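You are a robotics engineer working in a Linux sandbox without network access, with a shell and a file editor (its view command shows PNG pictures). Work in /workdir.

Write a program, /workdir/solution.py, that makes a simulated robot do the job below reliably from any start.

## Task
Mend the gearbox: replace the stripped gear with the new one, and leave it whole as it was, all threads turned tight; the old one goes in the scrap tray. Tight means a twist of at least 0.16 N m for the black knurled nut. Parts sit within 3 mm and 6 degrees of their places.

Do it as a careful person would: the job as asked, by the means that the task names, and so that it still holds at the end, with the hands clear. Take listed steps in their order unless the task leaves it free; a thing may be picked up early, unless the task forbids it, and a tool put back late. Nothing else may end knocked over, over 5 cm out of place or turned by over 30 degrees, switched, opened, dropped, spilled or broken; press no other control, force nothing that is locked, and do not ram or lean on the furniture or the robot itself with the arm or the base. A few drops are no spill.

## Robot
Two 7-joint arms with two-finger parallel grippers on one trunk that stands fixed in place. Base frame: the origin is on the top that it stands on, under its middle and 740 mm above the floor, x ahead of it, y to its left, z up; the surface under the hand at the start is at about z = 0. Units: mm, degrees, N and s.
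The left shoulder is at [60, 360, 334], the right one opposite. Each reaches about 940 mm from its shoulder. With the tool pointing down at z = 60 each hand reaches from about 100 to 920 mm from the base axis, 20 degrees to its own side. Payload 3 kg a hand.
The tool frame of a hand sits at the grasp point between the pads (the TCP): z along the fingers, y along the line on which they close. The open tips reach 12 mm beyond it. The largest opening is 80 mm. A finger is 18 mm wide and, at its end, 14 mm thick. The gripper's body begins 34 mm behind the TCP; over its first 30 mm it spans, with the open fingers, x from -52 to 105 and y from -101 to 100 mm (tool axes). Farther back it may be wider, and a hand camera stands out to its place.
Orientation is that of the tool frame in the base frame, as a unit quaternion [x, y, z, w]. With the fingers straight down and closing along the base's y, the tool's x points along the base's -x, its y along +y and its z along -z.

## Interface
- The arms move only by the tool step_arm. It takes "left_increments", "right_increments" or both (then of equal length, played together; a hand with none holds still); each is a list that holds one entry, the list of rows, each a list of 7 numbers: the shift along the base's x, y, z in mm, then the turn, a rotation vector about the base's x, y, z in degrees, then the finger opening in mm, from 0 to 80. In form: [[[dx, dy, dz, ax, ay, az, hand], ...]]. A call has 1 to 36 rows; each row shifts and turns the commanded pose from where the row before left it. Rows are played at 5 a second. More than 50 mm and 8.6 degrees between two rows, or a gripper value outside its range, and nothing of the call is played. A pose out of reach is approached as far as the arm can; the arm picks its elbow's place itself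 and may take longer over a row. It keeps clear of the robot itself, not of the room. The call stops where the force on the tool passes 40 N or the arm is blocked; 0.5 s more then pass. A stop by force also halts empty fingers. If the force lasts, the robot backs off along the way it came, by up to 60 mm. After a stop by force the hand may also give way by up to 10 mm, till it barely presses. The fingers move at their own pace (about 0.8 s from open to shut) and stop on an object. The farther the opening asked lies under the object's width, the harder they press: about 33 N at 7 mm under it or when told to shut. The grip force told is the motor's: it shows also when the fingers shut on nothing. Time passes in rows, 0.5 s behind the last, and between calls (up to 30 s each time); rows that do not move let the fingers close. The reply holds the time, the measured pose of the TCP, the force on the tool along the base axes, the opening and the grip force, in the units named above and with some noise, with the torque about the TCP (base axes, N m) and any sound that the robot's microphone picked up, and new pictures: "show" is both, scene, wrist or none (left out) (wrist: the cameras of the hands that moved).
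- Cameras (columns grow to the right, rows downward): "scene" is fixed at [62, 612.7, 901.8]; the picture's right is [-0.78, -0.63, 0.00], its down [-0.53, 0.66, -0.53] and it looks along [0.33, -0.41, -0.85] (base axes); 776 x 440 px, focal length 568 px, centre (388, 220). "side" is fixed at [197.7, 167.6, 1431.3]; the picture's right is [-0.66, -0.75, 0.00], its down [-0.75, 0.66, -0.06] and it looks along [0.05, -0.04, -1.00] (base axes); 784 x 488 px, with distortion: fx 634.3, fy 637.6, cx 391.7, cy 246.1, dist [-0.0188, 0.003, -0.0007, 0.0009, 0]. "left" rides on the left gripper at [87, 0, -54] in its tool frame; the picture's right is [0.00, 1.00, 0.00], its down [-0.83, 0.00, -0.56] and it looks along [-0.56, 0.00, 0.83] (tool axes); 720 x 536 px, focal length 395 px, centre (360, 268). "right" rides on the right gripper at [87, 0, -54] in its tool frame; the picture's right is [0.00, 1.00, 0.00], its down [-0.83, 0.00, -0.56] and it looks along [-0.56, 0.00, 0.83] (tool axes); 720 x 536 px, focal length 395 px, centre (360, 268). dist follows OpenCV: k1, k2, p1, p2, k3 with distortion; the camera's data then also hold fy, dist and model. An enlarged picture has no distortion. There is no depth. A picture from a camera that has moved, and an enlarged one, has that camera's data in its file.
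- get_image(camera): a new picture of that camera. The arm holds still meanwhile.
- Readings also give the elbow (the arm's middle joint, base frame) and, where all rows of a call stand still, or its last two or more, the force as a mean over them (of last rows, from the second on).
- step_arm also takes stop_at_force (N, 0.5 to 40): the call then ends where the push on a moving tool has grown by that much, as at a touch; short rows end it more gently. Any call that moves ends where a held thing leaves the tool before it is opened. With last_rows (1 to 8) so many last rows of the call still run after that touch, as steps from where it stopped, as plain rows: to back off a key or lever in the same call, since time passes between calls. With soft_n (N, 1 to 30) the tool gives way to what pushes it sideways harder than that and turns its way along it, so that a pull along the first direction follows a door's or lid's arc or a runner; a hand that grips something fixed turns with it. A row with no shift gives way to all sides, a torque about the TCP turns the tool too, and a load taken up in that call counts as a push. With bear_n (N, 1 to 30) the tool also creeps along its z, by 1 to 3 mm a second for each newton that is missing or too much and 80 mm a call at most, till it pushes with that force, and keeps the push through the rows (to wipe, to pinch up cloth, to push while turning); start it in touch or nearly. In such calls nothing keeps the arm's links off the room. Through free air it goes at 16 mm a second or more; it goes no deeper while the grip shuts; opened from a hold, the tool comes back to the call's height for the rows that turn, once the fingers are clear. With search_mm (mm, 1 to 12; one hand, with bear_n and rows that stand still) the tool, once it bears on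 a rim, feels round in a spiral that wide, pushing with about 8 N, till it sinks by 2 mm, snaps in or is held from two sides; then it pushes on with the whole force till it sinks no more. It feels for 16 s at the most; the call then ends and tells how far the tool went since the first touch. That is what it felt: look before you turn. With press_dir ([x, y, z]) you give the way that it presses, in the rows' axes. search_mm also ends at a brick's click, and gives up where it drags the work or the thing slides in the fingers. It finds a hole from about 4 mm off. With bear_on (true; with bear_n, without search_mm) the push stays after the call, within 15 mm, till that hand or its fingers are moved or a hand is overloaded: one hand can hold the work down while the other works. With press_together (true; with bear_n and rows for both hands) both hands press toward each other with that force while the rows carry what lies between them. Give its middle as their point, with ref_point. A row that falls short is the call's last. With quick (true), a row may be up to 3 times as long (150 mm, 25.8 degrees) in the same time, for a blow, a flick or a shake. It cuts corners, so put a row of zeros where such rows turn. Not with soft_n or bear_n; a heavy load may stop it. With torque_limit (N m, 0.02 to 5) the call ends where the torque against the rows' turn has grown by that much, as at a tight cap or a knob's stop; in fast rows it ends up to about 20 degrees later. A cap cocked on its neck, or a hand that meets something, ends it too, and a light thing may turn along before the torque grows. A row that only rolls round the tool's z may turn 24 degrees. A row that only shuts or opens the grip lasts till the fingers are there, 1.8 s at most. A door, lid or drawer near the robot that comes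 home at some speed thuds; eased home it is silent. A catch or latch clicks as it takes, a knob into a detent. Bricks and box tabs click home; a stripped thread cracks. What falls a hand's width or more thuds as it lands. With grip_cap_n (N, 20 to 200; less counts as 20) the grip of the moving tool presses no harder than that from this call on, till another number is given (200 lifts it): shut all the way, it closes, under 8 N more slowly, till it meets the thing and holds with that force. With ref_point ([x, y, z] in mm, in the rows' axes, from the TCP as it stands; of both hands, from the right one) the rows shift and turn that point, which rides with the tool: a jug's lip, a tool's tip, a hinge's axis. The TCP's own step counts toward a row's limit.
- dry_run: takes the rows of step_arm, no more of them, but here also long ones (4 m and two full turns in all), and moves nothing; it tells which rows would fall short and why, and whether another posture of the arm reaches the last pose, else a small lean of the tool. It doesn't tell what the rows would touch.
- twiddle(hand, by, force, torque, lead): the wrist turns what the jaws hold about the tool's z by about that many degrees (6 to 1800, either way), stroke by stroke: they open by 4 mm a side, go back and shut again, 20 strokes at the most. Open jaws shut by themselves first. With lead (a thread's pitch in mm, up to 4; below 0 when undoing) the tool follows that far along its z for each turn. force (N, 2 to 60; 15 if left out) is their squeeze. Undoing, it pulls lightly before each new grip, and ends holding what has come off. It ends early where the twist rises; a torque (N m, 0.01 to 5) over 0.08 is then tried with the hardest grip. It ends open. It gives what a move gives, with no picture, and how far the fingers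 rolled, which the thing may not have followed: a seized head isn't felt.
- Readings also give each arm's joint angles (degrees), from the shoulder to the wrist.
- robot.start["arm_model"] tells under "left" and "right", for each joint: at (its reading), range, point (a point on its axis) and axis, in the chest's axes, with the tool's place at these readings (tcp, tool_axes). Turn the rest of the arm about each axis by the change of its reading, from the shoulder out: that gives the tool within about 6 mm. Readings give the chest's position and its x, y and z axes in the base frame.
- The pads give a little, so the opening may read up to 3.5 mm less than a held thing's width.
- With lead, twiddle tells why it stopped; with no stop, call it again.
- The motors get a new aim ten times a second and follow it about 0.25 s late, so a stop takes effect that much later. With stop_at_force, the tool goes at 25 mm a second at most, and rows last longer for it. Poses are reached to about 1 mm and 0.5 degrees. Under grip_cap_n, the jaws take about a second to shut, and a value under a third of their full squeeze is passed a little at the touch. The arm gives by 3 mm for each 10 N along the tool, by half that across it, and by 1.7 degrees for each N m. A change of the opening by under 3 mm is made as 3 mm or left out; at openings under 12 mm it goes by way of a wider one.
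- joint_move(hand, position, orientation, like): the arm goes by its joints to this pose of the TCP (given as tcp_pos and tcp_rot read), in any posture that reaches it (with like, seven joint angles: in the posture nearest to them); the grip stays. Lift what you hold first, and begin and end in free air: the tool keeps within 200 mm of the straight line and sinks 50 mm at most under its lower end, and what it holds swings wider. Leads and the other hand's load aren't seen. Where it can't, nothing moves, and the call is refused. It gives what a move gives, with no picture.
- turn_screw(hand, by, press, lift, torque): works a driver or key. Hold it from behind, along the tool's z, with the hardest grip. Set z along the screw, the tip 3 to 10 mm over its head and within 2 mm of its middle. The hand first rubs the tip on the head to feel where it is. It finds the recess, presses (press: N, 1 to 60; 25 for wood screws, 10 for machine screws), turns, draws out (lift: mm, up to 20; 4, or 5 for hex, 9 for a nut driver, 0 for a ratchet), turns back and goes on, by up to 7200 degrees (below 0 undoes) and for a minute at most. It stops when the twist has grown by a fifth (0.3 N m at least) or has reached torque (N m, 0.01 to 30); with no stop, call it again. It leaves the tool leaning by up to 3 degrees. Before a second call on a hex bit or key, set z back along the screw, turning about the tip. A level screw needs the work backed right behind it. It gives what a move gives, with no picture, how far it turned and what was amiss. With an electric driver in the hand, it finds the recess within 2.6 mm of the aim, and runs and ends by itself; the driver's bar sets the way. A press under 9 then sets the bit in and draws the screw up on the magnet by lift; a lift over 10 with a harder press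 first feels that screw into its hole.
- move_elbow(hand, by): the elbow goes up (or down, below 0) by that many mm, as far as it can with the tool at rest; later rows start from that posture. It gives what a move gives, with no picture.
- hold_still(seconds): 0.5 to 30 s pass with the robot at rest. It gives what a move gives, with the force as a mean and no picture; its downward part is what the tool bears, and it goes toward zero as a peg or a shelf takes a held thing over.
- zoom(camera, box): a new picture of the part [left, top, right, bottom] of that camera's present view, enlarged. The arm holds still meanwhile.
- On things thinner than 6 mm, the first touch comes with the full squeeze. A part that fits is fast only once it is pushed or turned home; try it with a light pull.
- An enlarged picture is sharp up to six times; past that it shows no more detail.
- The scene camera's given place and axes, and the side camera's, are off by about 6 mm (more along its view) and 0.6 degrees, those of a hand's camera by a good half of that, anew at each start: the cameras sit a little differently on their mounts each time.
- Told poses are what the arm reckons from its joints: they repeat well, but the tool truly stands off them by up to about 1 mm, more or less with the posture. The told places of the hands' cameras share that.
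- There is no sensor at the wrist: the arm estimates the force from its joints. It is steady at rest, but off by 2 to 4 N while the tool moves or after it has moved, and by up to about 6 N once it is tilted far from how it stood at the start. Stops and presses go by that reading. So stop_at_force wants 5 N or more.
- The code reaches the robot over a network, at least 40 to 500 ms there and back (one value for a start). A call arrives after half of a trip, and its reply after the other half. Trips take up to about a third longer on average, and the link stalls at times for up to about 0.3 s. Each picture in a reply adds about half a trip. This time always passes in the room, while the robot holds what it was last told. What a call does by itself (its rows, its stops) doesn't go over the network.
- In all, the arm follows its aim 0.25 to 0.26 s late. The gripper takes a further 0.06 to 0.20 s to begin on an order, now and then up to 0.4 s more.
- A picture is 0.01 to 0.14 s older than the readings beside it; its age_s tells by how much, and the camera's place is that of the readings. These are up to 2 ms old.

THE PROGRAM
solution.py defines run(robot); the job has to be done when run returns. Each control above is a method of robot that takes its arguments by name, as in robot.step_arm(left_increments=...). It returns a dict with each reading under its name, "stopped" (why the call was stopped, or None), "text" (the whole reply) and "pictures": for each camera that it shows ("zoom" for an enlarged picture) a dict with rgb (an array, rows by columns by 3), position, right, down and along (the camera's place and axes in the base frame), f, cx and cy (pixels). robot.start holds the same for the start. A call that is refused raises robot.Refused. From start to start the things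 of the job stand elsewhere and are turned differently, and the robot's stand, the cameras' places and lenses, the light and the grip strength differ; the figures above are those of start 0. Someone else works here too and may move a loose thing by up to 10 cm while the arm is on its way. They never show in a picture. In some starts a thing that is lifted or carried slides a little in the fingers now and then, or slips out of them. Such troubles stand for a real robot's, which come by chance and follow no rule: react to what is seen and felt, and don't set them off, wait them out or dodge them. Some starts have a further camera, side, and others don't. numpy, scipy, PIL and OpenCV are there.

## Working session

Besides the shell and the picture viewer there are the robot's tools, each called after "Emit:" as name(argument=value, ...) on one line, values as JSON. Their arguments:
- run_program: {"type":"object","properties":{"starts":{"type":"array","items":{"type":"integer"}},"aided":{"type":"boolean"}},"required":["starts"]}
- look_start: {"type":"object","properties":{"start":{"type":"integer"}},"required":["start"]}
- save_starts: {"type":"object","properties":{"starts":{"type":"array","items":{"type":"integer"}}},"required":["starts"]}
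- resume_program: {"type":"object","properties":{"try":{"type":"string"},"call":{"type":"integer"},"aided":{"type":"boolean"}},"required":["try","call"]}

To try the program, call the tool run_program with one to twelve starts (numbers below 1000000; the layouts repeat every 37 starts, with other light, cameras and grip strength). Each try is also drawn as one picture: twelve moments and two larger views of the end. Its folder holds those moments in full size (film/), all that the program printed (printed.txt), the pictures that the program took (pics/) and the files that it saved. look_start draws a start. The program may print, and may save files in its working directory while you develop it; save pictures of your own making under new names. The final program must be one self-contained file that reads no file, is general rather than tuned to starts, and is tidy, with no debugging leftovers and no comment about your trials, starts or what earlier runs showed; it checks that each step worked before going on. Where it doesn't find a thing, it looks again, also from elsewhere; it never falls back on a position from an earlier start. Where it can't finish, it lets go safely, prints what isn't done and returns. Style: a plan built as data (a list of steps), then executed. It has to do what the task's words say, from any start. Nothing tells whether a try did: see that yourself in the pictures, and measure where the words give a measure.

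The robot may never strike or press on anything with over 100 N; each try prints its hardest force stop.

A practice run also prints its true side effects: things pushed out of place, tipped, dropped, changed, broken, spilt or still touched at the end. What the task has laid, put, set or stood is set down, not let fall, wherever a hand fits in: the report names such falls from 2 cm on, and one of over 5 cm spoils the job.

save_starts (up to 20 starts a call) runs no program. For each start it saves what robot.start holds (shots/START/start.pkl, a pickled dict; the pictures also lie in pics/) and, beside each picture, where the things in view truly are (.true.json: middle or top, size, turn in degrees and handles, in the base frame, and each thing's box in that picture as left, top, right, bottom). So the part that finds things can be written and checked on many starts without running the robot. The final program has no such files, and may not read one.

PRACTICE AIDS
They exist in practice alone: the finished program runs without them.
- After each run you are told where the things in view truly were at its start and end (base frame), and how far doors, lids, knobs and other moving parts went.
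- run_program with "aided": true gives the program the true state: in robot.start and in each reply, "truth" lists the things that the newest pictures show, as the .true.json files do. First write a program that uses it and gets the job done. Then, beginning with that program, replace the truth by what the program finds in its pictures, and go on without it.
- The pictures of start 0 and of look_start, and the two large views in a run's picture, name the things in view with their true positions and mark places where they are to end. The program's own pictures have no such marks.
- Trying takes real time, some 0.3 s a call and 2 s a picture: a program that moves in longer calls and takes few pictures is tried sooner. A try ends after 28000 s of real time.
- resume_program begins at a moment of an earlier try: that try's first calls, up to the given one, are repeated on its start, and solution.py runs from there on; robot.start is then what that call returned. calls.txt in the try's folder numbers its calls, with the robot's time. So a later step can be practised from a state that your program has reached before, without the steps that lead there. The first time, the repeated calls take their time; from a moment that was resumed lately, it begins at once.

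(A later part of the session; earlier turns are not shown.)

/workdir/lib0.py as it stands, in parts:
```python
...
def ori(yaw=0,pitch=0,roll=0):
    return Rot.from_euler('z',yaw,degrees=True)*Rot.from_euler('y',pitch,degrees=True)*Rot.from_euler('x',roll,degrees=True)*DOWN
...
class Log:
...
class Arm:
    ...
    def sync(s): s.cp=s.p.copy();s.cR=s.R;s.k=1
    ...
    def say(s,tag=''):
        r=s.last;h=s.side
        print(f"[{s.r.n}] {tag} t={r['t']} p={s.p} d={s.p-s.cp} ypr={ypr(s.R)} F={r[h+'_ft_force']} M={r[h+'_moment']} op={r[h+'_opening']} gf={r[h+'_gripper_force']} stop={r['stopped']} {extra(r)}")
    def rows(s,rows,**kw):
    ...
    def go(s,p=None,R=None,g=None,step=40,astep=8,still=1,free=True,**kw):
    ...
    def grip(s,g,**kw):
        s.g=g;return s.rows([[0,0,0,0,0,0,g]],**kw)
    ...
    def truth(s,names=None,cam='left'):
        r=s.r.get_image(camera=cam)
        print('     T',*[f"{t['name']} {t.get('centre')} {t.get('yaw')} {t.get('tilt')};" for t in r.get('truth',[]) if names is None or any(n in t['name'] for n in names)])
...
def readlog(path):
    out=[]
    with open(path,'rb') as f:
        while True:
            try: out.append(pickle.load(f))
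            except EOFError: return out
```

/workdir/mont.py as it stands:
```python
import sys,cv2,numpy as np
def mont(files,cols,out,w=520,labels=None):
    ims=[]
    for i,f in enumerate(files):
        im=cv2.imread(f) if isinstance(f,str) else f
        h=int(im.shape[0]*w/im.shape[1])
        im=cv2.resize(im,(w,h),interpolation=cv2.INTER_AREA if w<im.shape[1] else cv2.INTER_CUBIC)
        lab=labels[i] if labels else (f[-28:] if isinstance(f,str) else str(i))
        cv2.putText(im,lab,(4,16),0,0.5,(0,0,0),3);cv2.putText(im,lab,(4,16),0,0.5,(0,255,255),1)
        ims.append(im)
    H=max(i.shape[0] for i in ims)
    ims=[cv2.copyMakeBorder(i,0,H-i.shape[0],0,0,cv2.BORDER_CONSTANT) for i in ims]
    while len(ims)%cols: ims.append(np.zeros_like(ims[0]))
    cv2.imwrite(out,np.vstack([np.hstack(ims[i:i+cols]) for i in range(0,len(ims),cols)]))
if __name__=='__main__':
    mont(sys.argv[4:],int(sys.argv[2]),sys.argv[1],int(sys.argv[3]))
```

View /workdir/v/a.png

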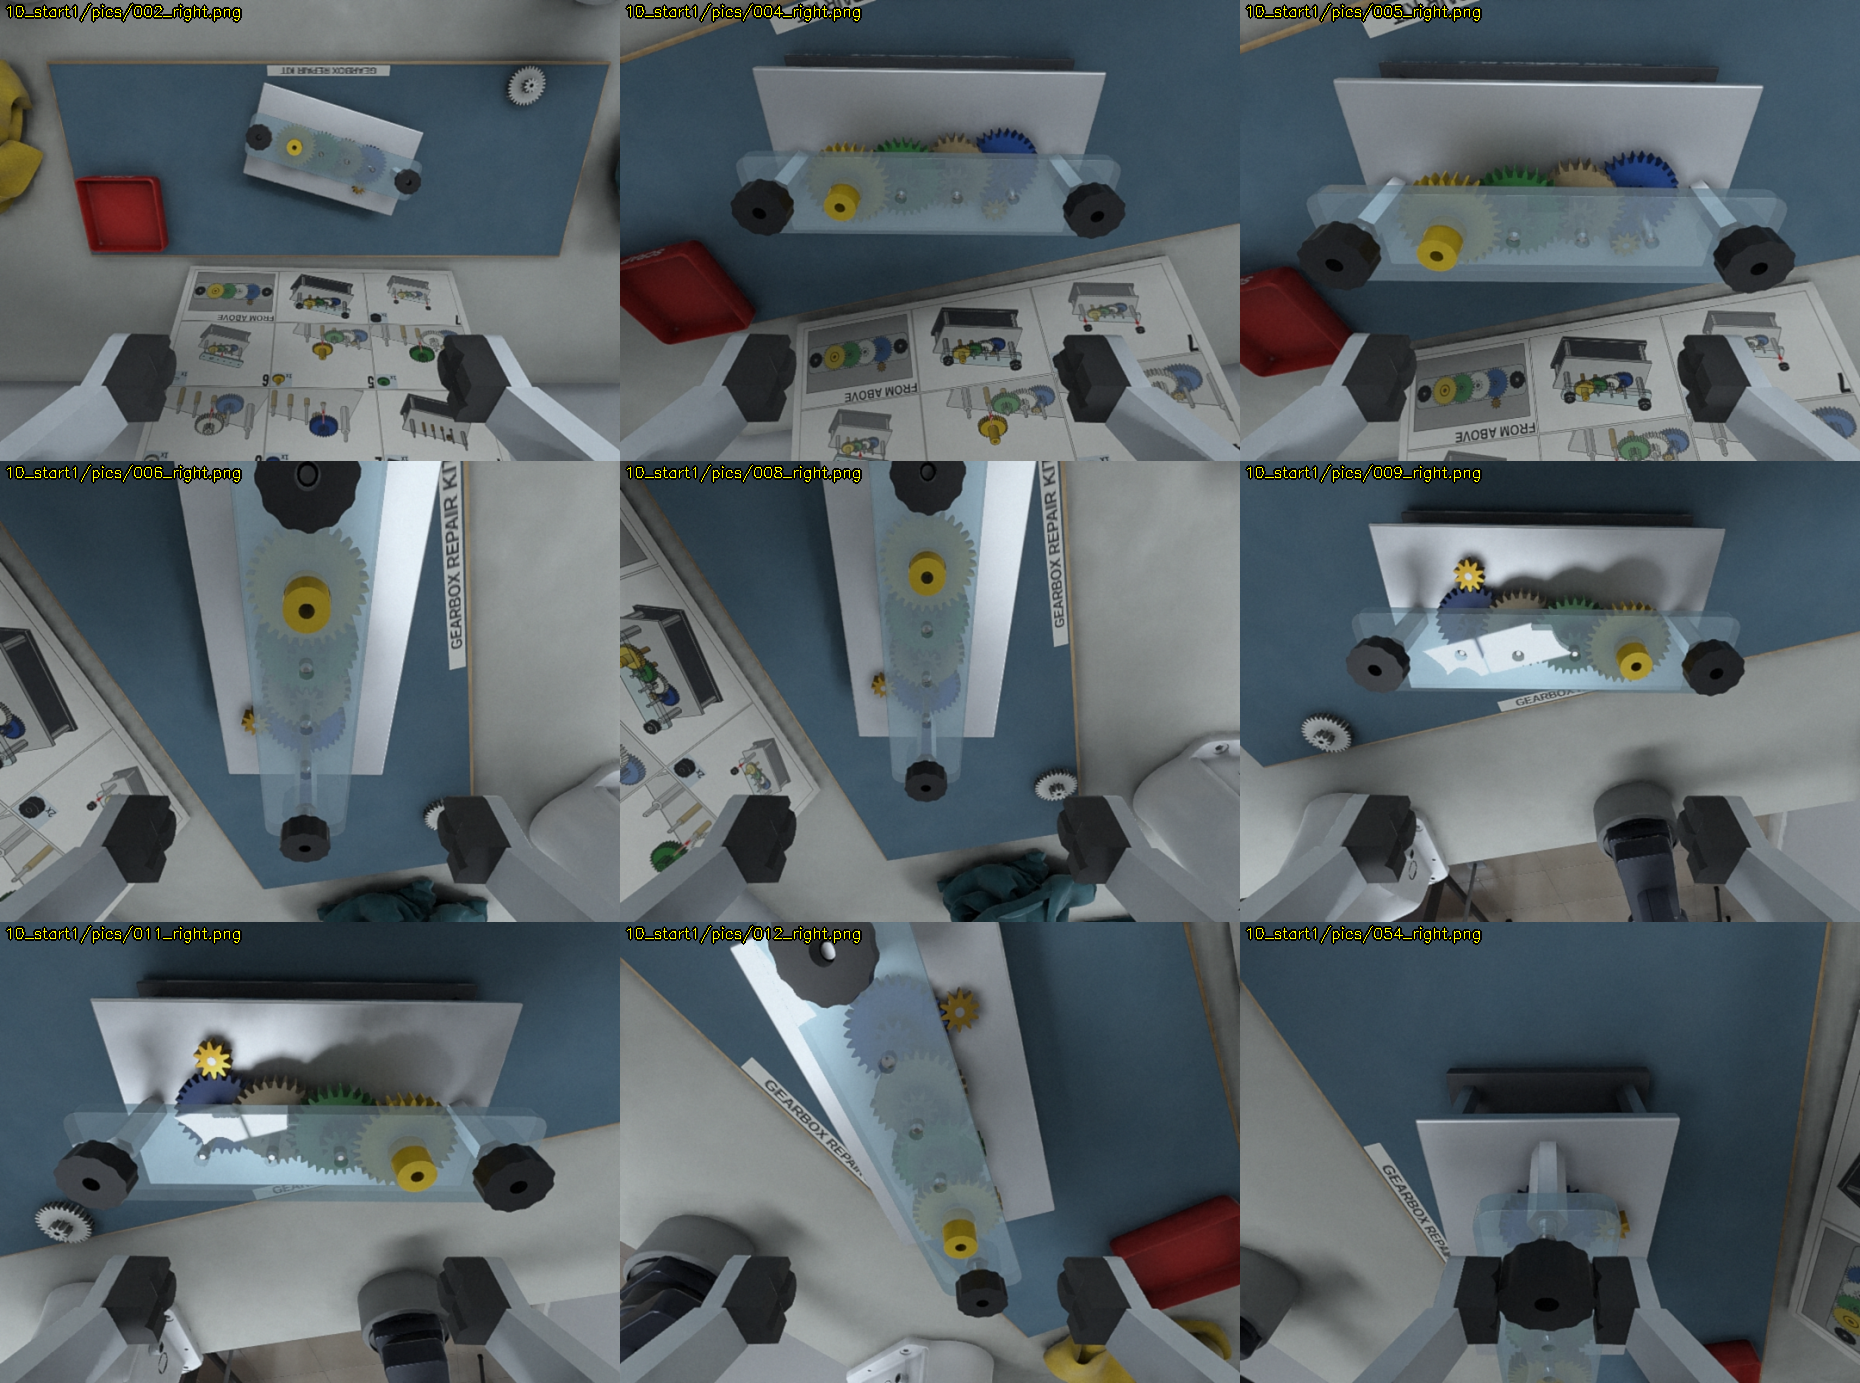

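```bash
cd /workdir
sed -i "s/    return ' | '.join(l for l in rep\['text'\].split('\\\\n') if not l.startswith((/&'head pan','stopped in','stops so',/" lib0.py; sed -i "s/stop={r\['stopped'\]}/stop={(r['stopped'] or '')[:70]}/" lib0.py; grep -n "head pan" lib0.py
cat > solution.py <<'E'
import sys;sys.path.insert(0,'/workdir')
from lib0 import *
def run(robot):
    robot=Log(robot);T0=time.time()
    A=Arm(robot,'right')
    c=np.array([307.3,27.6,0.]);a=-105.4;u=np.array([np.cos(np.radians(a)),np.sin(np.radians(a)),0])
    P=lambda x,z:c+u*x+[0,0,z]
    R=ori(a+180);RP=ori(90);Z=np.array([0,0,1.])
    def park(xy,z,op,name):
        A.go(A.cp*[1,1,0]+190*Z);A.go([*xy,190],RP);A.go([*xy,z+8])
        A.go([*xy,z-4],step=2,stop_at_force=5,free=False);A.say('down '+name)
        A.grip(op);A.say('open');A.go([*xy,70]);A.truth([name],'right');A.go([*xy,190])
    y0=a+90
    A.go(P(83,170),ori(y0),45);A.go(P(83,141));A.say('at');A.grip(0)
    z0=lambda g:[[0,0,0,0,0,0,g]]
    for i in range(11):
        rows=[]
        if i: rows=z0(34)*3+[[0,0,8,0,0,0,34]]+[[0,0,0,0,0,-24,34]]*10+[[0,0,-8,0,0,0,34]]+z0(34)+z0(0)*4
        A.rows(rows+[[0,0,24/360,0,0,24,0]]*10);A.say('turn')
        if i>7:
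            A.rows([[0,0,0.8,0,0,0,0]]*2+[[0,0,0,0,0,0,0]]*2);A.say('pull');A.truth(['nut'],'right')
            if i>8:break
            A.rows([[0,0,-1.6,0,0,0,0]])
    A.g=0;A.go(A.cp+[0,0,15],step=2,stop_at_force=7);A.say('up')
    if A.last['stopped']:return
    A.sync();A.truth(['nut','frame'],'right');park((400,-160),29,45,'nut');print('real',time.time()-T0)
    A.go(P(0,180),R,62);A.truth(['frame','cover'],'right');A.go(P(0,125));A.grip(0,show='wrist');A.say('cover')
    for i in range(4):
        A.go(A.cp+5*Z,step=2,free=False,stop_at_force=10);A.say('lift')
        if A.last['stopped']:return
    A.truth(['cover'],'right');park((420,280),25,62,'cover')
    for x,z,xy,zp,op,name in[(45,131,(330,330),39,35,'yellow'),(15,107,(330,260),25,62,'green'),(-15,98,(403,-270),29,62,'stripped')]:
        A.go(P(x,180),R,op);A.truth(['frame',name],'right');A.go(P(x,z),stop_at_force=8);A.say('at');A.grip(0,show='wrist');A.say(name)
        for i in range(4):
            A.go(A.cp+10*Z,step=2,free=False,stop_at_force=10);A.say('lift')
            if A.last['stopped']:return
        A.truth([name],'right');park(xy,zp,op,name)
    A.go(P(-15,180),R);A.truth(None,'right');print('real',time.time()-T0)
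E
```

```text
19:    return ' | '.join(l for l in rep['text'].split('\n') if not l.startswith(('head pan','stopped in','stops so','left_','right_','chest','t:','left joints allow','right joints allow')))
```

Emit:
resume_program(try="010_start1", call=66, aided=true)

```text
start 1: the program crashed; ended at 151 s after 2 calls; force stops 1, the hardest at 40 N; side effects: gm output is still touched; picture: runs/011_start1/film.png
truly, at the start (base frame, mm): gearbox frame middle [308.0, 27.0, 72.0], turned -106.0 degrees; blue gear middle [321.0, 70.0, 85.0], turned -106.0 degrees; new gear middle [228.0, 283.0, 21.0], turned -112.0 degrees; green gear middle [304.0, 13.0, 103.0], turned -106.0 degrees; yellow output gear middle [296.0, -16.0, 119.0], turned -106.0 degrees; clear gear cover middle [308.0, 27.0, 120.0], turned -106.0 degrees; black knurled nut middle [332.0, 107.0, 132.0], turned -106.0 degrees; black knurled nut middle [285.0, -53.0, 132.0], turned -106.0 degrees; stripped gear middle [313.0, 41.0, 94.0], turned -106.0 degrees; scrap top [403.0, -270.0, 16.0], turned -90.0 degrees; gearbox repair leaflet middle [595.0, 18.0, 133.0], turned -91.0 degrees; scrap tray middle [403.0, -270.0, 25.0], turned -90.0 degrees; teal t-shirt middle [323.0, 527.0, 45.0], its own corners (two of the hem, then the upper outer ends) [[333.0, 521.0, 55.0], [339.0, 612.0, 1.0], [344.0, 543.0, 1.0], [203.0, 565.0, 1.0]], the middle of its top edge [288.0, 543.0, 4.0], 13% lying open; gearbox repair kit board middle [337.0, 24.0, 6.0], turned -90.0 degrees
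truly, at the end (base frame, mm): gearbox frame middle [307.0, 28.0, 72.0], turned -105.0 degrees; blue gear middle [319.0, 71.0, 85.0], turned -105.0 degrees; new gear middle [228.0, 283.0, 21.0], turned -112.0 degrees; green gear middle [303.0, 13.0, 103.0], turned -105.0 degrees; yellow output gear middle [295.0, -16.0, 119.0], turned -105.0 degrees; clear gear cover middle [307.0, 28.0, 120.0], turned -105.0 degrees; black knurled nut middle [338.0, -182.0, 20.0], turned 20.0 degrees; black knurled nut middle [285.0, -52.0, 132.0], turned -105.0 degrees; stripped gear middle [311.0, 42.0, 94.0], turned -105.0 degrees; scrap top [403.0, -271.0, 16.0], turned -90.0 degrees; gearbox repair kit board middle [337.0, 24.0, 6.0], turned -90.0 degrees; scrap tray middle [403.0, -271.0, 25.0], turned -90.0 degrees; gearbox repair leaflet middle [595.0, 18.0, 133.0], turned -91.0 degrees; teal t-shirt middle [323.0, 527.0, 45.0], its own corners (two of the hem, then the upper outer ends) [[333.0, 521.0, 55.0], [339.0, 612.0, 1.0], [344.0, 543.0, 1.0], [203.0, 565.0, 1.0]], the middle of its top edge [288.0, 543.0, 4.0], 13% lying open; yellow cloth middle [310.0, -448.0, 20.0], its own corners [[200.0, -410.0, 1.0], [305.0, -462.0, 1.0], [354.0, -529.0, 1.0], [317.0, -385.0, 1.0]], 20% lying open
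[2] STOP t=150.8 p=[285.1 -52.6 146.1] d=[-0.16 -0.18  5.1 ] ypr=[-15.17   0.21  -0.14] F=[-2.1, -0.5, 1.4] M=[-0.03, -0.25, 0.12] op=44.9 gf=0.1 stop=stopped in row 2 (right hand): the force on the tool passed its limit  
Traceback (most recent call last):
  File "solution.py", line 14, in run
    A.go(P(83,170),ori(y0),45);A.go(P(83,141));A.say('at');A.grip(0)
                               ~~~~^^^^^^^^^^^
  File "/workdir/lib0.py", line 51, in go
    rep=s.rows(rows,**kw)
  File "/workdir/lib0.py", line 35, in rows
    if rep['stopped'] and 'stop_at_force' not in kw and 'torque_limit' not in kw and 'bear_n' not in kw: s.say('STOP');raise RuntimeError('stop')
                                                                                                                       ^^^^^^^^^^^^^^^^^^^^^^^^^^
RuntimeError: stop
```

```bash
cd /workdir; cat $(ls -d runs/* | tail -1)/printed.txt | sed 's/black knurled //g' | cut -c1-200 | head -60
```

```text
[2] STOP t=150.8 p=[285.1 -52.6 146.1] d=[-0.16 -0.18  5.1 ] ypr=[-15.17   0.21  -0.14] F=[-2.1, -0.5, 1.4] M=[-0.03, -0.25, 0.12] op=44.9 gf=0.1 stop=stopped in row 2 (right hand): the force on the t
Traceback (most recent call last):
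  File "solution.py", line 14, in run
    A.go(P(83,170),ori(y0),45);A.go(P(83,141));A.say('at');A.grip(0)
                               ~~~~^^^^^^^^^^^
  File "/workdir/lib0.py", line 51, in go
    rep=s.rows(rows,**kw)
  File "/workdir/lib0.py", line 35, in rows
    if rep['stopped'] and 'stop_at_force' not in kw and 'torque_limit' not in kw and 'bear_n' not in kw: s.say('STOP');raise RuntimeError('stop')
                                                                                                                       ^^^^^^^^^^^^^^^^^^^^^^^^^^
RuntimeError: stop
```

```bash
cd /workdir; python3 - <<'E'
s=open('solution.py').read()
s=s.replace("y0=a+90","y0=a+120").replace("[[0,0,0,0,0,-24,34]]*10","[[0,0,0,0,0,-210/9,34]]*9").replace("[[0,0,24/360,0,0,24,0]]*10","[[0,0,210/9/360,0,0,210/9,0]]*9").replace("range(11)","range(13)").replace("i>7:","i>9:").replace("i>8:break","i>10:break")
open('solution.py','w').write(s)
E
```

```text
(no output)
```

Emit:
resume_program(try="010_start1", call=66, aided=true)

```text
start 1: the program crashed; ended at 250 s after 24 calls; force stops 0; side effects: none; picture: runs/012_start1/film.png
truly, at the start (base frame, mm): gearbox frame middle [308.0, 27.0, 72.0], turned -106.0 degrees; blue gear middle [321.0, 70.0, 85.0], turned -106.0 degrees; new gear middle [228.0, 283.0, 21.0], turned -112.0 degrees; green gear middle [304.0, 13.0, 103.0], turned -106.0 degrees; yellow output gear middle [296.0, -16.0, 119.0], turned -106.0 degrees; clear gear cover middle [308.0, 27.0, 120.0], turned -106.0 degrees; black knurled nut middle [332.0, 107.0, 132.0], turned -106.0 degrees; black knurled nut middle [285.0, -53.0, 132.0], turned -106.0 degrees; stripped gear middle [313.0, 41.0, 94.0], turned -106.0 degrees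; scrap top [403.0, -270.0, 16.0], turned -90.0 degrees; gearbox repair leaflet middle [595.0, 18.0, 133.0], turned -91.0 degrees; scrap tray middle [403.0, -270.0, 25.0], turned -90.0 degrees; teal t-shirt middle [323.0, 527.0, 45.0], its own corners (two of the hem, then the upper outer ends) [[333.0, 521.0, 55.0], [339.0, 612.0, 1.0], [344.0, 543.0, 1.0], [203.0, 565.0, 1.0]], the middle of its top edge [288.0, 543.0, 4.0], 13% lying open; gearbox repair kit board middle [337.0, 24.0, 6.0], turned -90.0 degrees
truly, at the end (base frame, mm): gearbox frame middle [307.0, 27.0, 72.0], turned -105.0 degrees; blue gear middle [319.0, 70.0, 85.0], turned -105.0 degrees; new gear middle [228.0, 283.0, 21.0], turned -112.0 degrees; green gear middle [303.0, 12.0, 103.0], turned -105.0 degrees; yellow output gear middle [295.0, -17.0, 119.0], turned -105.0 degrees; clear gear cover middle [307.0, 27.0, 120.0], turned -105.0 degrees; black knurled nut middle [339.0, -182.0, 20.0], turned 20.0 degrees; black knurled nut middle [399.0, -160.0, 20.0], turned 71.0 degrees; stripped gear middle [311.0, 41.0, 94.0], turned -105.0 degrees; scrap top [403.0, -271.0, 16.0], turned -90.0 degrees; scrap tray middle [403.0, -271.0, 25.0], turned -90.0 degrees; gearbox repair kit board middle [337.0, 24.0, 6.0], turned -90.0 degrees; gearbox repair leaflet middle [595.0, 18.0, 133.0], turned -91.0 degrees; yellow cloth middle [310.0, -448.0, 20.0], its own corners [[200.0, -410.0, 1.0], [305.0, -462.0, 1.0], [354.0, -529.0, 1.0], [317.0, -385.0, 1.0]], 20% lying open; teal t-shirt middle [323.0, 527.0, 45.0], its own corners (two of the hem, then the upper outer ends) [[333.0, 521.0, 55.0], [339.0, 612.0, 1.0], [344.0, 543.0, 1.0], [203.0, 565.0, 1.0]], the middle of its top edge [288.0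, 543.0, 4.0], 13% lying open
4    0.3    -0.13] F=[-2.5, -2.0, 0.7] M=[0.12, -0.27, 0.14] op=26.1 gf=28.7 stop= 
[14] turn t=229.1 p=[285.9 -53.1 150.6] d=[ 0.49 -0.62  3.15] ypr=[-135.08    0.28   -0.38] F=[-2.2, -1.8, -2.0] M=[0.06, -0.25, 0.25] op=26.1 gf=28.7 stop= 
[15] pull t=230.8 p=[285.9 -53.  152.1] d=[ 0.49 -0.52  3.05] ypr=[-135.23    0.28   -0.38] F=[-0.4, -0.8, -1.7] M=[0.02, -0.06, 0.17] op=26.1 gf=28.6 stop= 
     T black knurled nut [339.0, -182.0, 20.0] 20.0 0; black knurled nut [286.0, -53.0, 139.0] 45.0 0;
[18] turn t=239.3 p=[285.8 -52.8 152.1] d=[ 0.39 -0.32  4.07] ypr=[-135.08    0.34   -0.23] F=[-0.2, 1.1, 0.2] M=[-0.11, -0.05, 0.21] op=26.1 gf=29.3 stop= 
[19] pull t=240.9 p=[285.6 -53.  152.9] d=[ 0.19 -0.52  3.27] ypr=[-135.44    0.34   -0.23] F=[0.0, 1.3, -1.3] M=[-0.13, -0.02, 0.23] op=26.1 gf=29.2 stop= 
     T black knurled nut [339.0, -182.0, 20.0] 20.0 0; black knurled nut [285.0, -53.0, 140.0] -106.0 0;
[21] up t=244.1 p=[285.8 -53.1 168.9] d=[ 0.3  -0.47  3.2 ] ypr=[-135.44    0.34   -0.23] F=[-0.6, -0.8, -4.0] M=[0.05, -0.1, 0.09] op=26.1 gf=28.8 stop= 
     T gearbox frame [307.0, 27.0, 72.0] -105.0 0; black knurled nut [339.0, -182.0, 20.0] 20.0 0; black knurled nut [285.0, -53.0, 156.0] -106.0 0;
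[24] STOP t=250.3 p=[ 399.5 -159.7  189.9] d=[-0.5  0.3 -0.1] ypr=[89.68 -0.24  0.08] F=[-1.5, 1.5, -1.3] M=[-0.25, 0.02, 0.21] op=0.0 gf=21.9 stop=stopped in row 18 (right hand): the held thing left the tool; the comm heard: thud
Traceback (most recent call last):
  File "solution.py", line 26, in run
    A.sync();A.truth(['nut','frame'],'right');park((400,-160),29,45,'nut');print('real',time.time()-T0)
                                              ~~~~^^^^^^^^^^^^^^^^^^^^^^^^
  File "solution.py", line 10, in park
    A.go(A.cp*[1,1,0]+190*Z);A.go([*xy,190],RP);A.go([*xy,z+8])
                             ~~~~^^^^^^^^^^^^^^
  File "/workdir/lib0.py", line 51, in go
    rep=s.rows(rows,**kw)
  File "/workdir/lib0.py", line 35, in rows
    if rep['stopped'] and 'stop_at_force' not in kw and 'torque_limit' not in kw and 'bear_n' not in kw: s.say('STOP');raise RuntimeError('stop')
                                                                                                                       ^^^^^^^^^^^^^^^^^^^^^^^^^^
RuntimeError: stop
```

```bash
cd /workdir; cat $(ls -d runs/* | tail -1)/printed.txt | sed 's/black knurled //g' | cut -c1-190 | head -70
```

```text
[2] at t=151.5 p=[285.7 -52.6 141.1] d=[ 0.29 -0.12  0.07] ypr=[14.59  0.36 -0.07] F=[-1.6, -0.6, 0.0] M=[-0.02, -0.2, 0.24] op=44.9 gf=0.0 stop= 
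[4] turn t=155.7 p=[285.5 -52.8 142. ] d=[ 0.09 -0.32  0.38] ypr=[-135.33    0.39   -0.34] F=[-1.4, 0.6, 0.6] M=[0.19, -0.15, 0.02] op=26.1 gf=29.1 stop= 
[5] turn t=162.8 p=[285.4 -53.  142.9] d=[-0.01 -0.52  0.7 ] ypr=[-135.23    0.19   -0.17] F=[-2.1, -0.9, 1.3] M=[-0.1, -0.36, 0.24] op=26.1 gf=29.1 stop= 
[6] turn t=169.9 p=[285.2 -53.  143.8] d=[-0.21 -0.52  1.02] ypr=[-135.33    0.3    -0.12] F=[-0.6, 0.0, -0.9] M=[0.15, -0.13, 0.17] op=26.1 gf=29.0 stop= 
[7] turn t=177.3 p=[285.3 -53.2 144.5] d=[-0.11 -0.72  1.13] ypr=[-135.33    0.09   -0.21] F=[-1.2, -0.4, 0.1] M=[-0.05, -0.3, 0.21] op=26.1 gf=29.1 stop= 
[8] turn t=184.5 p=[285.3 -53.5 144.9] d=[-0.11 -1.02  0.95] ypr=[-135.44    0.15   -0.06] F=[-2.6, -2.9, -0.2] M=[-0.13, -0.1, -0.03] op=26.1 gf=29.0 stop= 
[9] turn t=192.1 p=[285.5 -53.1 146. ] d=[ 0.09 -0.62  1.47] ypr=[-135.23    0.15   -0.06] F=[-1.5, -0.9, 0.3] M=[-0.01, -0.2, 0.23] op=26.1 gf=29.6 stop= 
[10] turn t=199.3 p=[285.6 -53.  147.2] d=[ 0.19 -0.52  2.08] ypr=[-135.23    0.15   -0.06] F=[-1.4, 0.2, -0.7] M=[-0.09, -0.02, 0.19] op=26.1 gf=29.3 stop= 
[11] turn t=206.6 p=[285.3 -53.4 148. ] d=[-0.11 -0.92  2.3 ] ypr=[-135.23    0.15   -0.06] F=[-2.3, -1.4, 0.7] M=[-0.01, -0.21, 0.15] op=26.1 gf=29.5 stop= 
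[12] turn t=214.0 p=[285.6 -53.2 149.1] d=[ 0.19 -0.72  2.82] ypr=[-135.44    0.26   -0.02] F=[-2.2, -2.3, 0.0] M=[-0.02, -0.18, 0.1] op=26.1 gf=29.0 stop= 
[13] turn t=221.7 p=[285.5 -53.2 149.6] d=[ 0.09 -0.72  2.73] ypr=[-135.44    0.3    -0.13] F=[-2.5, -2.0, 0.7] M=[0.12, -0.27, 0.14] op=26.1 gf=28.7 stop= 
[14] turn t=229.1 p=[285.9 -53.1 150.6] d=[ 0.49 -0.62  3.15] ypr=[-135.08    0.28   -0.38] F=[-2.2, -1.8, -2.0] M=[0.06, -0.25, 0.25] op=26.1 gf=28.7 stop= 
[15] pull t=230.8 p=[285.9 -53.  152.1] d=[ 0.49 -0.52  3.05] ypr=[-135.23    0.28   -0.38] F=[-0.4, -0.8, -1.7] M=[0.02, -0.06, 0.17] op=26.1 gf=28.6 stop= 
     T nut [339.0, -182.0, 20.0] 20.0 0; nut [286.0, -53.0, 139.0] 45.0 0;
[18] turn t=239.3 p=[285.8 -52.8 152.1] d=[ 0.39 -0.32  4.07] ypr=[-135.08    0.34   -0.23] F=[-0.2, 1.1, 0.2] M=[-0.11, -0.05, 0.21] op=26.1 gf=29.3 stop= 
[19] pull t=240.9 p=[285.6 -53.  152.9] d=[ 0.19 -0.52  3.27] ypr=[-135.44    0.34   -0.23] F=[0.0, 1.3, -1.3] M=[-0.13, -0.02, 0.23] op=26.1 gf=29.2 stop= 
     T nut [339.0, -182.0, 20.0] 20.0 0; nut [285.0, -53.0, 140.0] -106.0 0;
[21] up t=244.1 p=[285.8 -53.1 168.9] d=[ 0.3  -0.47  3.2 ] ypr=[-135.44    0.34   -0.23] F=[-0.6, -0.8, -4.0] M=[0.05, -0.1, 0.09] op=26.1 gf=28.8 stop= 
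     T gearbox frame [307.0, 27.0, 72.0] -105.0 0; nut [339.0, -182.0, 20.0] 20.0 0; nut [285.0, -53.0, 156.0] -106.0 0;
[24] STOP t=250.3 p=[ 399.5 -159.7  189.9] d=[-0.5  0.3 -0.1] ypr=[89.68 -0.24  0.08] F=[-1.5, 1.5, -1.3] M=[-0.25, 0.02, 0.21] op=0.0 gf=21.9 stop=stopped in row 18 (right hand): the held t
Traceback (most recent call last):
  File "solution.py", line 26, in run
    A.sync();A.truth(['nut','frame'],'right');park((400,-160),29,45,'nut');print('real',time.time()-T0)
                                              ~~~~^^^^^^^^^^^^^^^^^^^^^^^^
  File "solution.py", line 10, in park
    A.go(A.cp*[1,1,0]+190*Z);A.go([*xy,190],RP);A.go([*xy,z+8])
                             ~~~~^^^^^^^^^^^^^^
  File "/workdir/lib0.py", line 51, in go
    rep=s.rows(rows,**kw)
  File "/workdir/lib0.py", line 35, in rows
    if rep['stopped'] and 'stop_at_force' not in kw and 'torque_limit' not in kw and 'bear_n' not in kw: s.say('STOP');raise RuntimeError('stop')
                                                                                                                       ^^^^^^^^^^^^^^^^^^^^^^^^^^
RuntimeError: stop
```

```bash
cd /workdir; ls runs/012_start1/pics runs/012_start1/film; tail -4 runs/012_start1/calls.txt; python3 - <<'E'
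from lib0 import *
import cv2
from mont import mont
lg=readlog('runs/012_start1/log.pkl')
print(lg[-1][2]['text']); print(len(lg[-1][1]['right_increments'][0]))
ims=[r['pictures']['right']['rgb'][300:536,200:520,::-1].copy() for n,kw,r in lg if 'right' in r.get('pictures',{})]
lg=readlog('runs/010_start1/log.pkl')
ims+=[r['pictures']['right']['rgb'][300:536,200:520,::-1].copy() for n,kw,r in lg if 'right' in r.get('pictures',{})][-2:-1]
mont(ims[-3:],3,'v/a.png',600)
E
```

```text
runs/012_start1/film:
00_144s.png
01_152s.png
02_152s.png
03_163s.png
04_177s.png
05_192s.png
06_192s.png
07_207s.png
08_222s.png
09_239s.png
10_239s.png
11_250s.png

runs/012_start1/pics:
110_right.json
110_right.png
115_right.json
115_right.png
117_right.json
117_right.png
87 244.1 s step_arm
88 244.4 s get_image
89 245.9 s step_arm
90 250.3 s step_arm
t: 250.3
left_tcp_pos: [380.0, 620.5, 420.3]
left_tcp_rot: [0.0, 1.0, 0.0, 0.0]
left_ft_force: [-1.3, -0.1, 0.0]
left_moment: [0.07, -0.06, -0.11]
left_opening: 80.0
left_gripper_force: 0.0
left_joint angles: [-10.4, -29.4, -23.9, 132.2, -11.8, 75.3, -28.5]
left_elbow: [-34.0, 377.0, 646.2]
right_tcp_pos: [399.5, -159.7, 189.9]
right_tcp_rot: [-0.705, 0.709, 0.002, 0.001]
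right_ft_force: [-1.5, 1.5, -1.3]
right_moment: [-0.25, 0.02, 0.21]
right_opening: 0.0
right_gripper_force: 21.9
right_joint angles: [-41.5, -41.2, 76.4, 152.2, 52.9, 53.7, -97.0]
right_elbow: [-31.9, -171.8, 583.9]
right joints allow a turn about the tool's z of: [110.0, -130.0]
chest position: [-0.0, 0.2, 334.1]
chest axes: [[1.0, 0.0, 0.0], [0.0, 1.0, 0.0], [0.0, 0.0, 1.0]]
head pan, tilt: [6.4, 62.5]
heard: thud
stopped in row 18 (right hand): the held thing left the tool; the commanded pose is now the measured one
18
```

View /workdir/v/a.png

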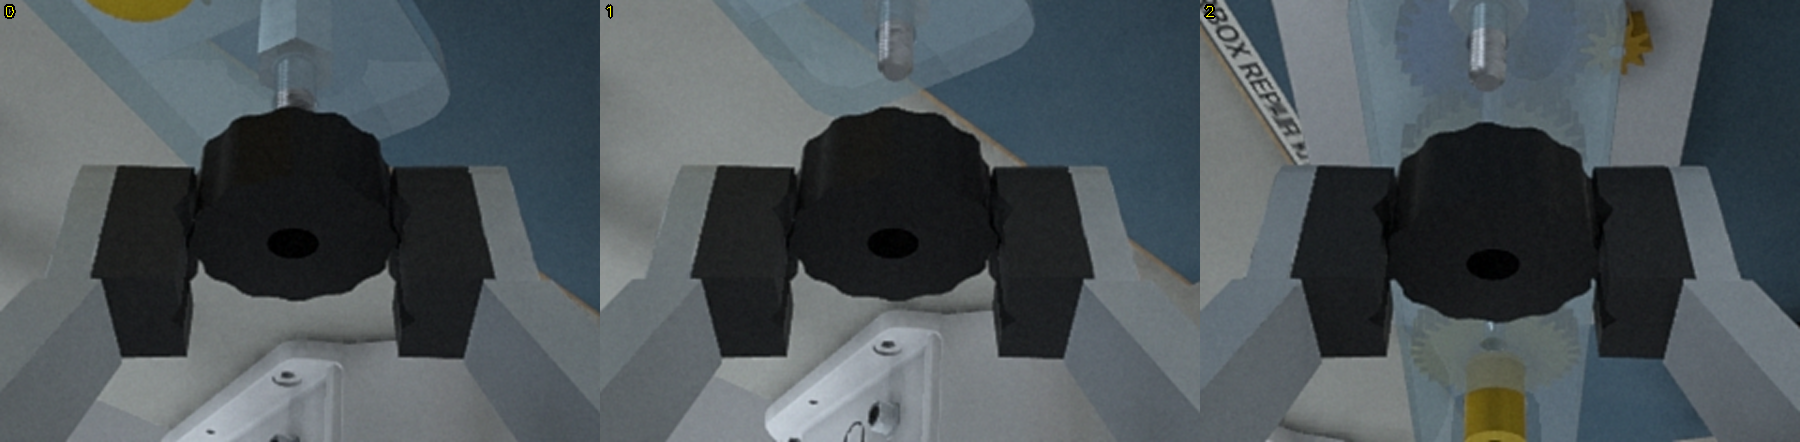

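```bash
cd /workdir
python3 - <<'E'
s=open('solution.py').read()
a=s.index("    y0=a+120");b=s.index("    A.go(P(0,180),R,62)")
s=s[:a]+s[b:]
s=s.replace("c=np.array([307.3,27.6,0.]);a=-105.4","c=np.array([307.3,27.0,0.]);a=-105.3")
s=s.replace("A.go(P(0,180),R,62);","A.go(P(0,180),R,62);print(A.last['right_joint angles']);")
open('solution.py','w').write(s)
E
```

```text
(no output)
```

Emit:
resume_program(try="012_start1", call=90, aided=true)

```text
start 1: the program ran to its end; ended at 375 s after 70 calls; force stops 0; side effects: none; picture: runs/013_start1/film.png
truly, at the start (base frame, mm): gearbox frame middle [308.0, 27.0, 72.0], turned -106.0 degrees; blue gear middle [321.0, 70.0, 85.0], turned -106.0 degrees; new gear middle [228.0, 283.0, 21.0], turned -112.0 degrees; green gear middle [304.0, 13.0, 103.0], turned -106.0 degrees; yellow output gear middle [296.0, -16.0, 119.0], turned -106.0 degrees; clear gear cover middle [308.0, 27.0, 120.0], turned -106.0 degrees; black knurled nut middle [332.0, 107.0, 132.0], turned -106.0 degrees; black knurled nut middle [285.0, -53.0, 132.0], turned -106.0 degrees; stripped gear middle [313.0, 41.0, 94.0], turned -106.0 degrees; scrap top [403.0, -270.0, 16.0], turned -90.0 degrees; gearbox repair leaflet middle [595.0, 18.0, 133.0], turned -91.0 degrees; scrap tray middle [403.0, -270.0, 25.0], turned -90.0 degrees; teal t-shirt middle [323.0, 527.0, 45.0], its own corners (two of the hem, then the upper outer ends) [[333.0, 521.0, 55.0], [339.0, 612.0, 1.0], [344.0, 543.0, 1.0], [203.0, 565.0, 1.0]], the middle of its top edge [288.0, 543.0, 4.0], 13% lying open; gearbox repair kit board middle [337.0, 24.0, 6.0], turned -90.0 degrees
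truly, at the end (base frame, mm): gearbox frame middle [307.0, 27.0, 72.0], turned -105.0 degrees; blue gear middle [319.0, 70.0, 85.0], turned -105.0 degrees; new gear middle [228.0, 283.0, 21.0], turned -112.0 degrees; green gear middle [330.0, 260.0, 21.0], turned -90.0 degrees; yellow output gear middle [329.0, 330.0, 27.0], turned -92.0 degrees; clear gear cover middle [420.0, 281.0, 16.0], turned -90.0 degrees; black knurled nut middle [339.0, -182.0, 20.0], turned 20.0 degrees; stripped gear middle [403.0, -270.0, 25.0], turned -90.0 degrees; scrap top [403.0, -271.0, 16.0], turned -90.0 degrees; gearbox repair kit board middle [337.0, 24.0, 6.0], turned -90.0 degrees; gearbox repair leaflet middle [595.0, 18.0, 133.0], turned -91.0 degrees; scrap tray middle [403.0, -271.0, 25.0], turned -90.0 degrees; teal t-shirt middle [323.0, 527.0, 45.0], its own corners (two of the hem, then the upper outer ends) [[333.0, 521.0, 55.0], [339.0, 612.0, 1.0], [344.0, 543.0, 1.0], [203.0, 565.0, 1.0]], the middle of its top edge [288.0, 543.0, 4.0], 13% lying open
-105.0 0;
[47] down green t=333.6 p=[330.7 260.2  24.7] d=[0. 0. 0.] ypr=[90.16 -0.    0.16] F=[-1.5, -0.5, -0.1] M=[0.17, -0.18, 0.3] op=46.8 gf=28.3 stop=stopped in row 7 (right hand): the force on the tool changed by as muc 
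[48] open t=335.6 p=[330.8 260.2  24.6] d=[ 0.1  0.  -0.1] ypr=[90.16 -0.    0.16] F=[-1.9, -1.0, 1.3] M=[0.21, -0.22, 0.3] op=61.6 gf=0.0 stop= 
     T green gear [330.0, 260.0, 21.0] -90.0 0;
     T gearbox frame [307.0, 27.0, 72.0] -105.0 0; stripped gear [311.0, 41.0, 94.0] -105.0 0;
[54] at t=346.6 p=[311.1  41.4  97.9] d=[-0.13 -0.05 -0.08] ypr=[74.79 -0.07  0.09] F=[-0.9, -0.7, 0.2] M=[0.04, -0.04, 0.33] op=61.6 gf=0.0 stop= 
[55] stripped t=348.5 p=[311.1  41.4  97.8] d=[-0.13 -0.05 -0.18] ypr=[74.79 -0.07  0.09] F=[-1.1, -0.6, 0.3] M=[0.05, -0.06, 0.32] op=46.8 gf=29.3 stop= 
[56] lift t=350.8 p=[311.2  41.4 108.4] d=[-0.03 -0.05  0.42] ypr=[74.79 -0.07  0.09] F=[-1.7, -0.8, -1.9] M=[0.07, -0.12, 0.14] op=46.8 gf=28.8 stop= 
[57] lift t=352.8 p=[311.6  41.  118.2] d=[ 0.37 -0.45  0.22] ypr=[74.79 -0.07  0.09] F=[-1.0, -0.3, -2.8] M=[0.04, -0.04, 0.14] op=46.8 gf=29.1 stop= 
[58] lift t=354.9 p=[311.2  41.2 128.1] d=[-0.03 -0.25  0.12] ypr=[74.79 -0.07  0.09] F=[-0.5, -0.5, -3.3] M=[0.17, -0.05, 0.19] op=46.8 gf=28.6 stop= 
[59] lift t=357.1 p=[311.6  41.  137.9] d=[ 0.37 -0.45 -0.08] ypr=[74.79 -0.07  0.09] F=[-1.2, -0.3, -3.2] M=[0.05, -0.15, 0.1] op=46.8 gf=28.4 stop= 
     T stripped gear [311.0, 41.0, 134.0] -105.0 0;
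[64] down stripped t=366.2 p=[ 403.7 -270.5   28.6] d=[0. 0. 0.] ypr=[89.84  0.08 -0.08] F=[-1.9, -1.1, 1.8] M=[0.04, -0.14, 0.29] op=46.8 gf=29.2 stop=stopped in row 6 (right hand): the force on the tool changed by as muc 
[65] open t=367.5 p=[ 403.7 -270.5   28.6] d=[0. 0. 0.] ypr=[89.84  0.08 -0.08] F=[-0.6, -0.1, 0.1] M=[0.04, -0.02, 0.22] op=61.6 gf=0.1 stop= 
     T stripped gear [403.0, -270.0, 25.0] -90.0 0;
     T gearbox frame [307.0, 27.0, 72.0] -105.0 0; blue gear [319.0, 70.0, 85.0] -105.0 0; new gear [228.0, 283.0, 21.0] -112.0 0; green gear [330.0, 260.0, 21.0] -90.0 0; yellow output gear [329.0, 330.0, 27.0] -92.0 0; clear gear cover [420.0, 281.0, 16.0] -90.0 0; black knurled nut [339.0, -182.0, 20.0] 20.0 0; stripped gear [403.0, -270.0, 25.0] -90.0 0; scrap None -90.0 None; gearbox repair kit board [337.0, 24.0, 6.0] -90.0 0; gearbox repair leaflet [595.0, 18.0, 133.0] -91.0 0; scrap tray [403.0, -271.0, 25.0] -90.0 0; teal t-shirt [323.0, 527.0, 45.0] None None;
real 254.93345475196838
```

```bash
cd /workdir; cat $(ls -d runs/* | tail -1)/printed.txt | sed 's/black knurled //g' | cut -c1-190 | head -50
```

```text
[-31.9, -49.4, 89.4, 139.7, 60.4, 60.4, -58.3]
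     T gearbox frame [307.0, 27.0, 72.0] -105.0 0; clear gear cover [307.0, 27.0, 120.0] -105.0 0;
[4] cover t=256.4 p=[307.6  26.5 125.1] d=[ 0.03 -0.3   0.03] ypr=[74.47 -0.02 -0.16] F=[-1.1, 0.0, 1.0] M=[0.22, -0.09, 0.11] op=45.6 gf=28.8 stop= 
[5] lift t=258.2 p=[307.4  27.3 130. ] d=[-0.17  0.5  -0.07] ypr=[74.47 -0.02 -0.16] F=[-0.2, -0.4, -2.7] M=[0.14, 0.05, 0.11] op=45.6 gf=29.2 stop= 
[6] lift t=259.9 p=[307.9  27.1 135.5] d=[0.33 0.3  0.43] ypr=[74.47 -0.02 -0.16] F=[-1.3, 0.5, -4.5] M=[0.07, -0.12, 0.24] op=45.6 gf=29.0 stop= 
[7] lift t=261.5 p=[307.8  27.1 140.1] d=[0.23 0.3  0.03] ypr=[74.47  0.14 -0.18] F=[-0.6, 0.6, -2.7] M=[0.02, -0.14, 0.19] op=45.6 gf=28.2 stop= 
[8] lift t=263.2 p=[307.8  27.1 145.6] d=[0.23 0.3  0.53] ypr=[74.47 -0.02 -0.16] F=[-2.0, 0.6, -4.3] M=[-0.09, -0.13, 0.15] op=45.6 gf=28.6 stop= 
     T clear gear cover [308.0, 27.0, 140.0] -105.0 0;
[13] down cover t=271.7 p=[420.4 280.7  24.6] d=[0. 0. 0.] ypr=[89.84 -0.08  0.08] F=[-1.2, -0.3, 0.7] M=[0.1, 0.11, 0.25] op=45.6 gf=29.4 stop=stopped in row 7 (right hand): the force on th
[14] open t=272.9 p=[420.4 280.7  24.6] d=[0. 0. 0.] ypr=[89.84 -0.08  0.08] F=[-1.3, -0.3, 0.6] M=[0.1, 0.12, 0.25] op=62.4 gf=0.0 stop= 
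     T clear gear cover [420.0, 281.0, 16.0] -90.0 0;
     T gearbox frame [307.0, 27.0, 72.0] -105.0 0; yellow output gear [295.0, -17.0, 119.0] -105.0 0;
[20] at t=283.1 p=[296.3 -16.5 131.1] d=[ 0.7  -0.08  0.08] ypr=[75.05 -0.11 -0.23] F=[-1.8, -0.6, 1.0] M=[0.19, -0.03, 0.09] op=35.5 gf=0.1 stop= 
[21] yellow t=284.4 p=[296.1 -16.5 131.1] d=[ 0.5  -0.08  0.08] ypr=[75.05 -0.11 -0.23] F=[-2.1, -0.5, 1.2] M=[0.21, 0.03, 0.08] op=15.2 gf=29.3 stop= 
[22] lift t=286.6 p=[295.7 -16.5 141. ] d=[ 0.1  -0.08 -0.02] ypr=[75.05 -0.18 -0.14] F=[-2.1, -0.7, -3.6] M=[0.05, -0.13, 0.17] op=15.2 gf=28.3 stop= 
[23] lift t=288.7 p=[295.9 -16.8 150.8] d=[ 0.3  -0.38 -0.22] ypr=[75.05 -0.11 -0.23] F=[-1.7, -0.7, -3.0] M=[-0.03, -0.12, 0.04] op=15.2 gf=28.8 stop= 
[24] lift t=290.7 p=[296.  -17.  161.1] d=[ 0.4  -0.58  0.08] ypr=[75.05 -0.11 -0.23] F=[-2.1, -0.9, -2.7] M=[-0.08, -0.16, 0.15] op=15.2 gf=29.0 stop= 
[25] lift t=292.8 p=[296.3 -16.5 171.3] d=[ 0.7  -0.08  0.28] ypr=[75.05 -0.11 -0.23] F=[-0.8, -1.1, -4.1] M=[0.15, -0.11, 0.09] op=15.2 gf=29.3 stop= 
     T yellow output gear [296.0, -17.0, 159.0] -107.0 0;
[30] down yellow t=301.9 p=[329.8 330.6  39.7] d=[0. 0. 0.] ypr=[89.84 -0.08 -0.08] F=[-0.5, -0.7, 0.9] M=[0.18, 0.15, 0.24] op=15.2 gf=29.6 stop=stopped in row 7 (right hand): the force on 
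[31] open t=303.3 p=[329.8 330.6  39.6] d=[ 0.   0.  -0.1] ypr=[89.84 -0.08 -0.08] F=[0.0, -0.8, 0.5] M=[0.18, 0.16, 0.23] op=35.5 gf=0.1 stop= 
     T yellow output gear [329.0, 330.0, 27.0] -92.0 0;
     T gearbox frame [307.0, 27.0, 72.0] -105.0 0; green gear [303.0, 12.0, 103.0] -105.0 0;
[37] at t=313.9 p=[304.   12.3 106.8] d=[ 0.53 -0.19 -0.16] ypr=[74.79  0.02  0.16] F=[-1.0, 1.0, -1.2] M=[0.06, -0.23, 0.12] op=62.4 gf=0.1 stop= 
[38] green t=315.8 p=[303.6  12.3 106.6] d=[ 0.13 -0.19 -0.36] ypr=[74.79  0.02  0.16] F=[-0.8, 0.8, -1.2] M=[0.07, -0.2, 0.1] op=46.8 gf=28.8 stop= 
[39] lift t=318.1 p=[303.5  12.1 116.3] d=[ 0.03 -0.39 -0.66] ypr=[74.79  0.02  0.16] F=[-1.3, -0.5, -2.5] M=[0.18, -0.27, 0.09] op=46.8 gf=28.3 stop= 
[40] lift t=320.1 p=[303.7  12.1 126.2] d=[ 0.23 -0.39 -0.76] ypr=[74.79  0.02  0.16] F=[-2.1, 0.3, -2.3] M=[-0.03, -0.31, 0.16] op=46.8 gf=29.2 stop= 
[41] lift t=322.2 p=[303.8  12.  136.9] d=[ 0.33 -0.49 -0.06] ypr=[74.79  0.02  0.16] F=[-0.4, 0.8, -2.9] M=[-0.13, -0.17, 0.27] op=46.8 gf=29.1 stop= 
[42] lift t=324.2 p=[303.4  11.9 146. ] d=[-0.07 -0.59 -0.96] ypr=[74.79  0.02  0.16] F=[-0.5, 0.1, -2.3] M=[0.04, -0.12, 0.06] op=46.8 gf=28.4 stop= 
     T green gear [303.0, 12.0, 143.0] -105.0 0;
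[47] down green t=333.6 p=[330.7 260.2  24.7] d=[0. 0. 0.] ypr=[90.16 -0.    0.16] F=[-1.5, -0.5, -0.1] M=[0.17, -0.18, 0.3] op=46.8 gf=28.3 stop=stopped in row 7 (right hand): the force on 
[48] open t=335.6 p=[330.8 260.2  24.6] d=[ 0.1  0.  -0.1] ypr=[90.16 -0.    0.16] F=[-1.9, -1.0, 1.3] M=[0.21, -0.22, 0.3] op=61.6 gf=0.0 stop= 
     T green gear [330.0, 260.0, 21.0] -90.0 0;
     T gearbox frame [307.0, 27.0, 72.0] -105.0 0; stripped gear [311.0, 41.0, 94.0] -105.0 0;
[54] at t=346.6 p=[311.1  41.4  97.9] d=[-0.13 -0.05 -0.08] ypr=[74.79 -0.07  0.09] F=[-0.9, -0.7, 0.2] M=[0.04, -0.04, 0.33] op=61.6 gf=0.0 stop= 
[55] stripped t=348.5 p=[311.1  41.4  97.8] d=[-0.13 -0.05 -0.18] ypr=[74.79 -0.07  0.09] F=[-1.1, -0.6, 0.3] M=[0.05, -0.06, 0.32] op=46.8 gf=29.3 stop= 
[56] lift t=350.8 p=[311.2  41.4 108.4] d=[-0.03 -0.05  0.42] ypr=[74.79 -0.07  0.09] F=[-1.7, -0.8, -1.9] M=[0.07, -0.12, 0.14] op=46.8 gf=28.8 stop= 
[57] lift t=352.8 p=[311.6  41.  118.2] d=[ 0.37 -0.45  0.22] ypr=[74.79 -0.07  0.09] F=[-1.0, -0.3, -2.8] M=[0.04, -0.04, 0.14] op=46.8 gf=29.1 stop= 
[58] lift t=354.9 p=[311.2  41.2 128.1] d=[-0.03 -0.25  0.12] ypr=[74.79 -0.07  0.09] F=[-0.5, -0.5, -3.3] M=[0.17, -0.05, 0.19] op=46.8 gf=28.6 stop= 
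[59] lift t=357.1 p=[311.6  41.  137.9] d=[ 0.37 -0.45 -0.08] ypr=[74.79 -0.07  0.09] F=[-1.2, -0.3, -3.2] M=[0.05, -0.15, 0.1] op=46.8 gf=28.4 stop= 
     T stripped gear [311.0, 41.0, 134.0] -105.0 0;
[64] down stripped t=366.2 p=[ 403.7 -270.5   28.6] d=[0. 0. 0.] ypr=[89.84  0.08 -0.08] F=[-1.9, -1.1, 1.8] M=[0.04, -0.14, 0.29] op=46.8 gf=29.2 stop=stopped in row 6 (right hand): the for
[65] open t=367.5 p=[ 403.7 -270.5   28.6] d=[0. 0. 0.] ypr=[89.84  0.08 -0.08] F=[-0.6, -0.1, 0.1] M=[0.04, -0.02, 0.22] op=61.6 gf=0.1 stop= 
     T stripped gear [403.0, -270.0, 25.0] -90.0 0;
     T gearbox frame [307.0, 27.0, 72.0] -105.0 0; blue gear [319.0, 70.0, 85.0] -105.0 0; new gear [228.0, 283.0, 21.0] -112.0 0; green gear [330.0, 260.0, 21.0] -90.0 0; yellow output gear
real 254.93345475196838
```

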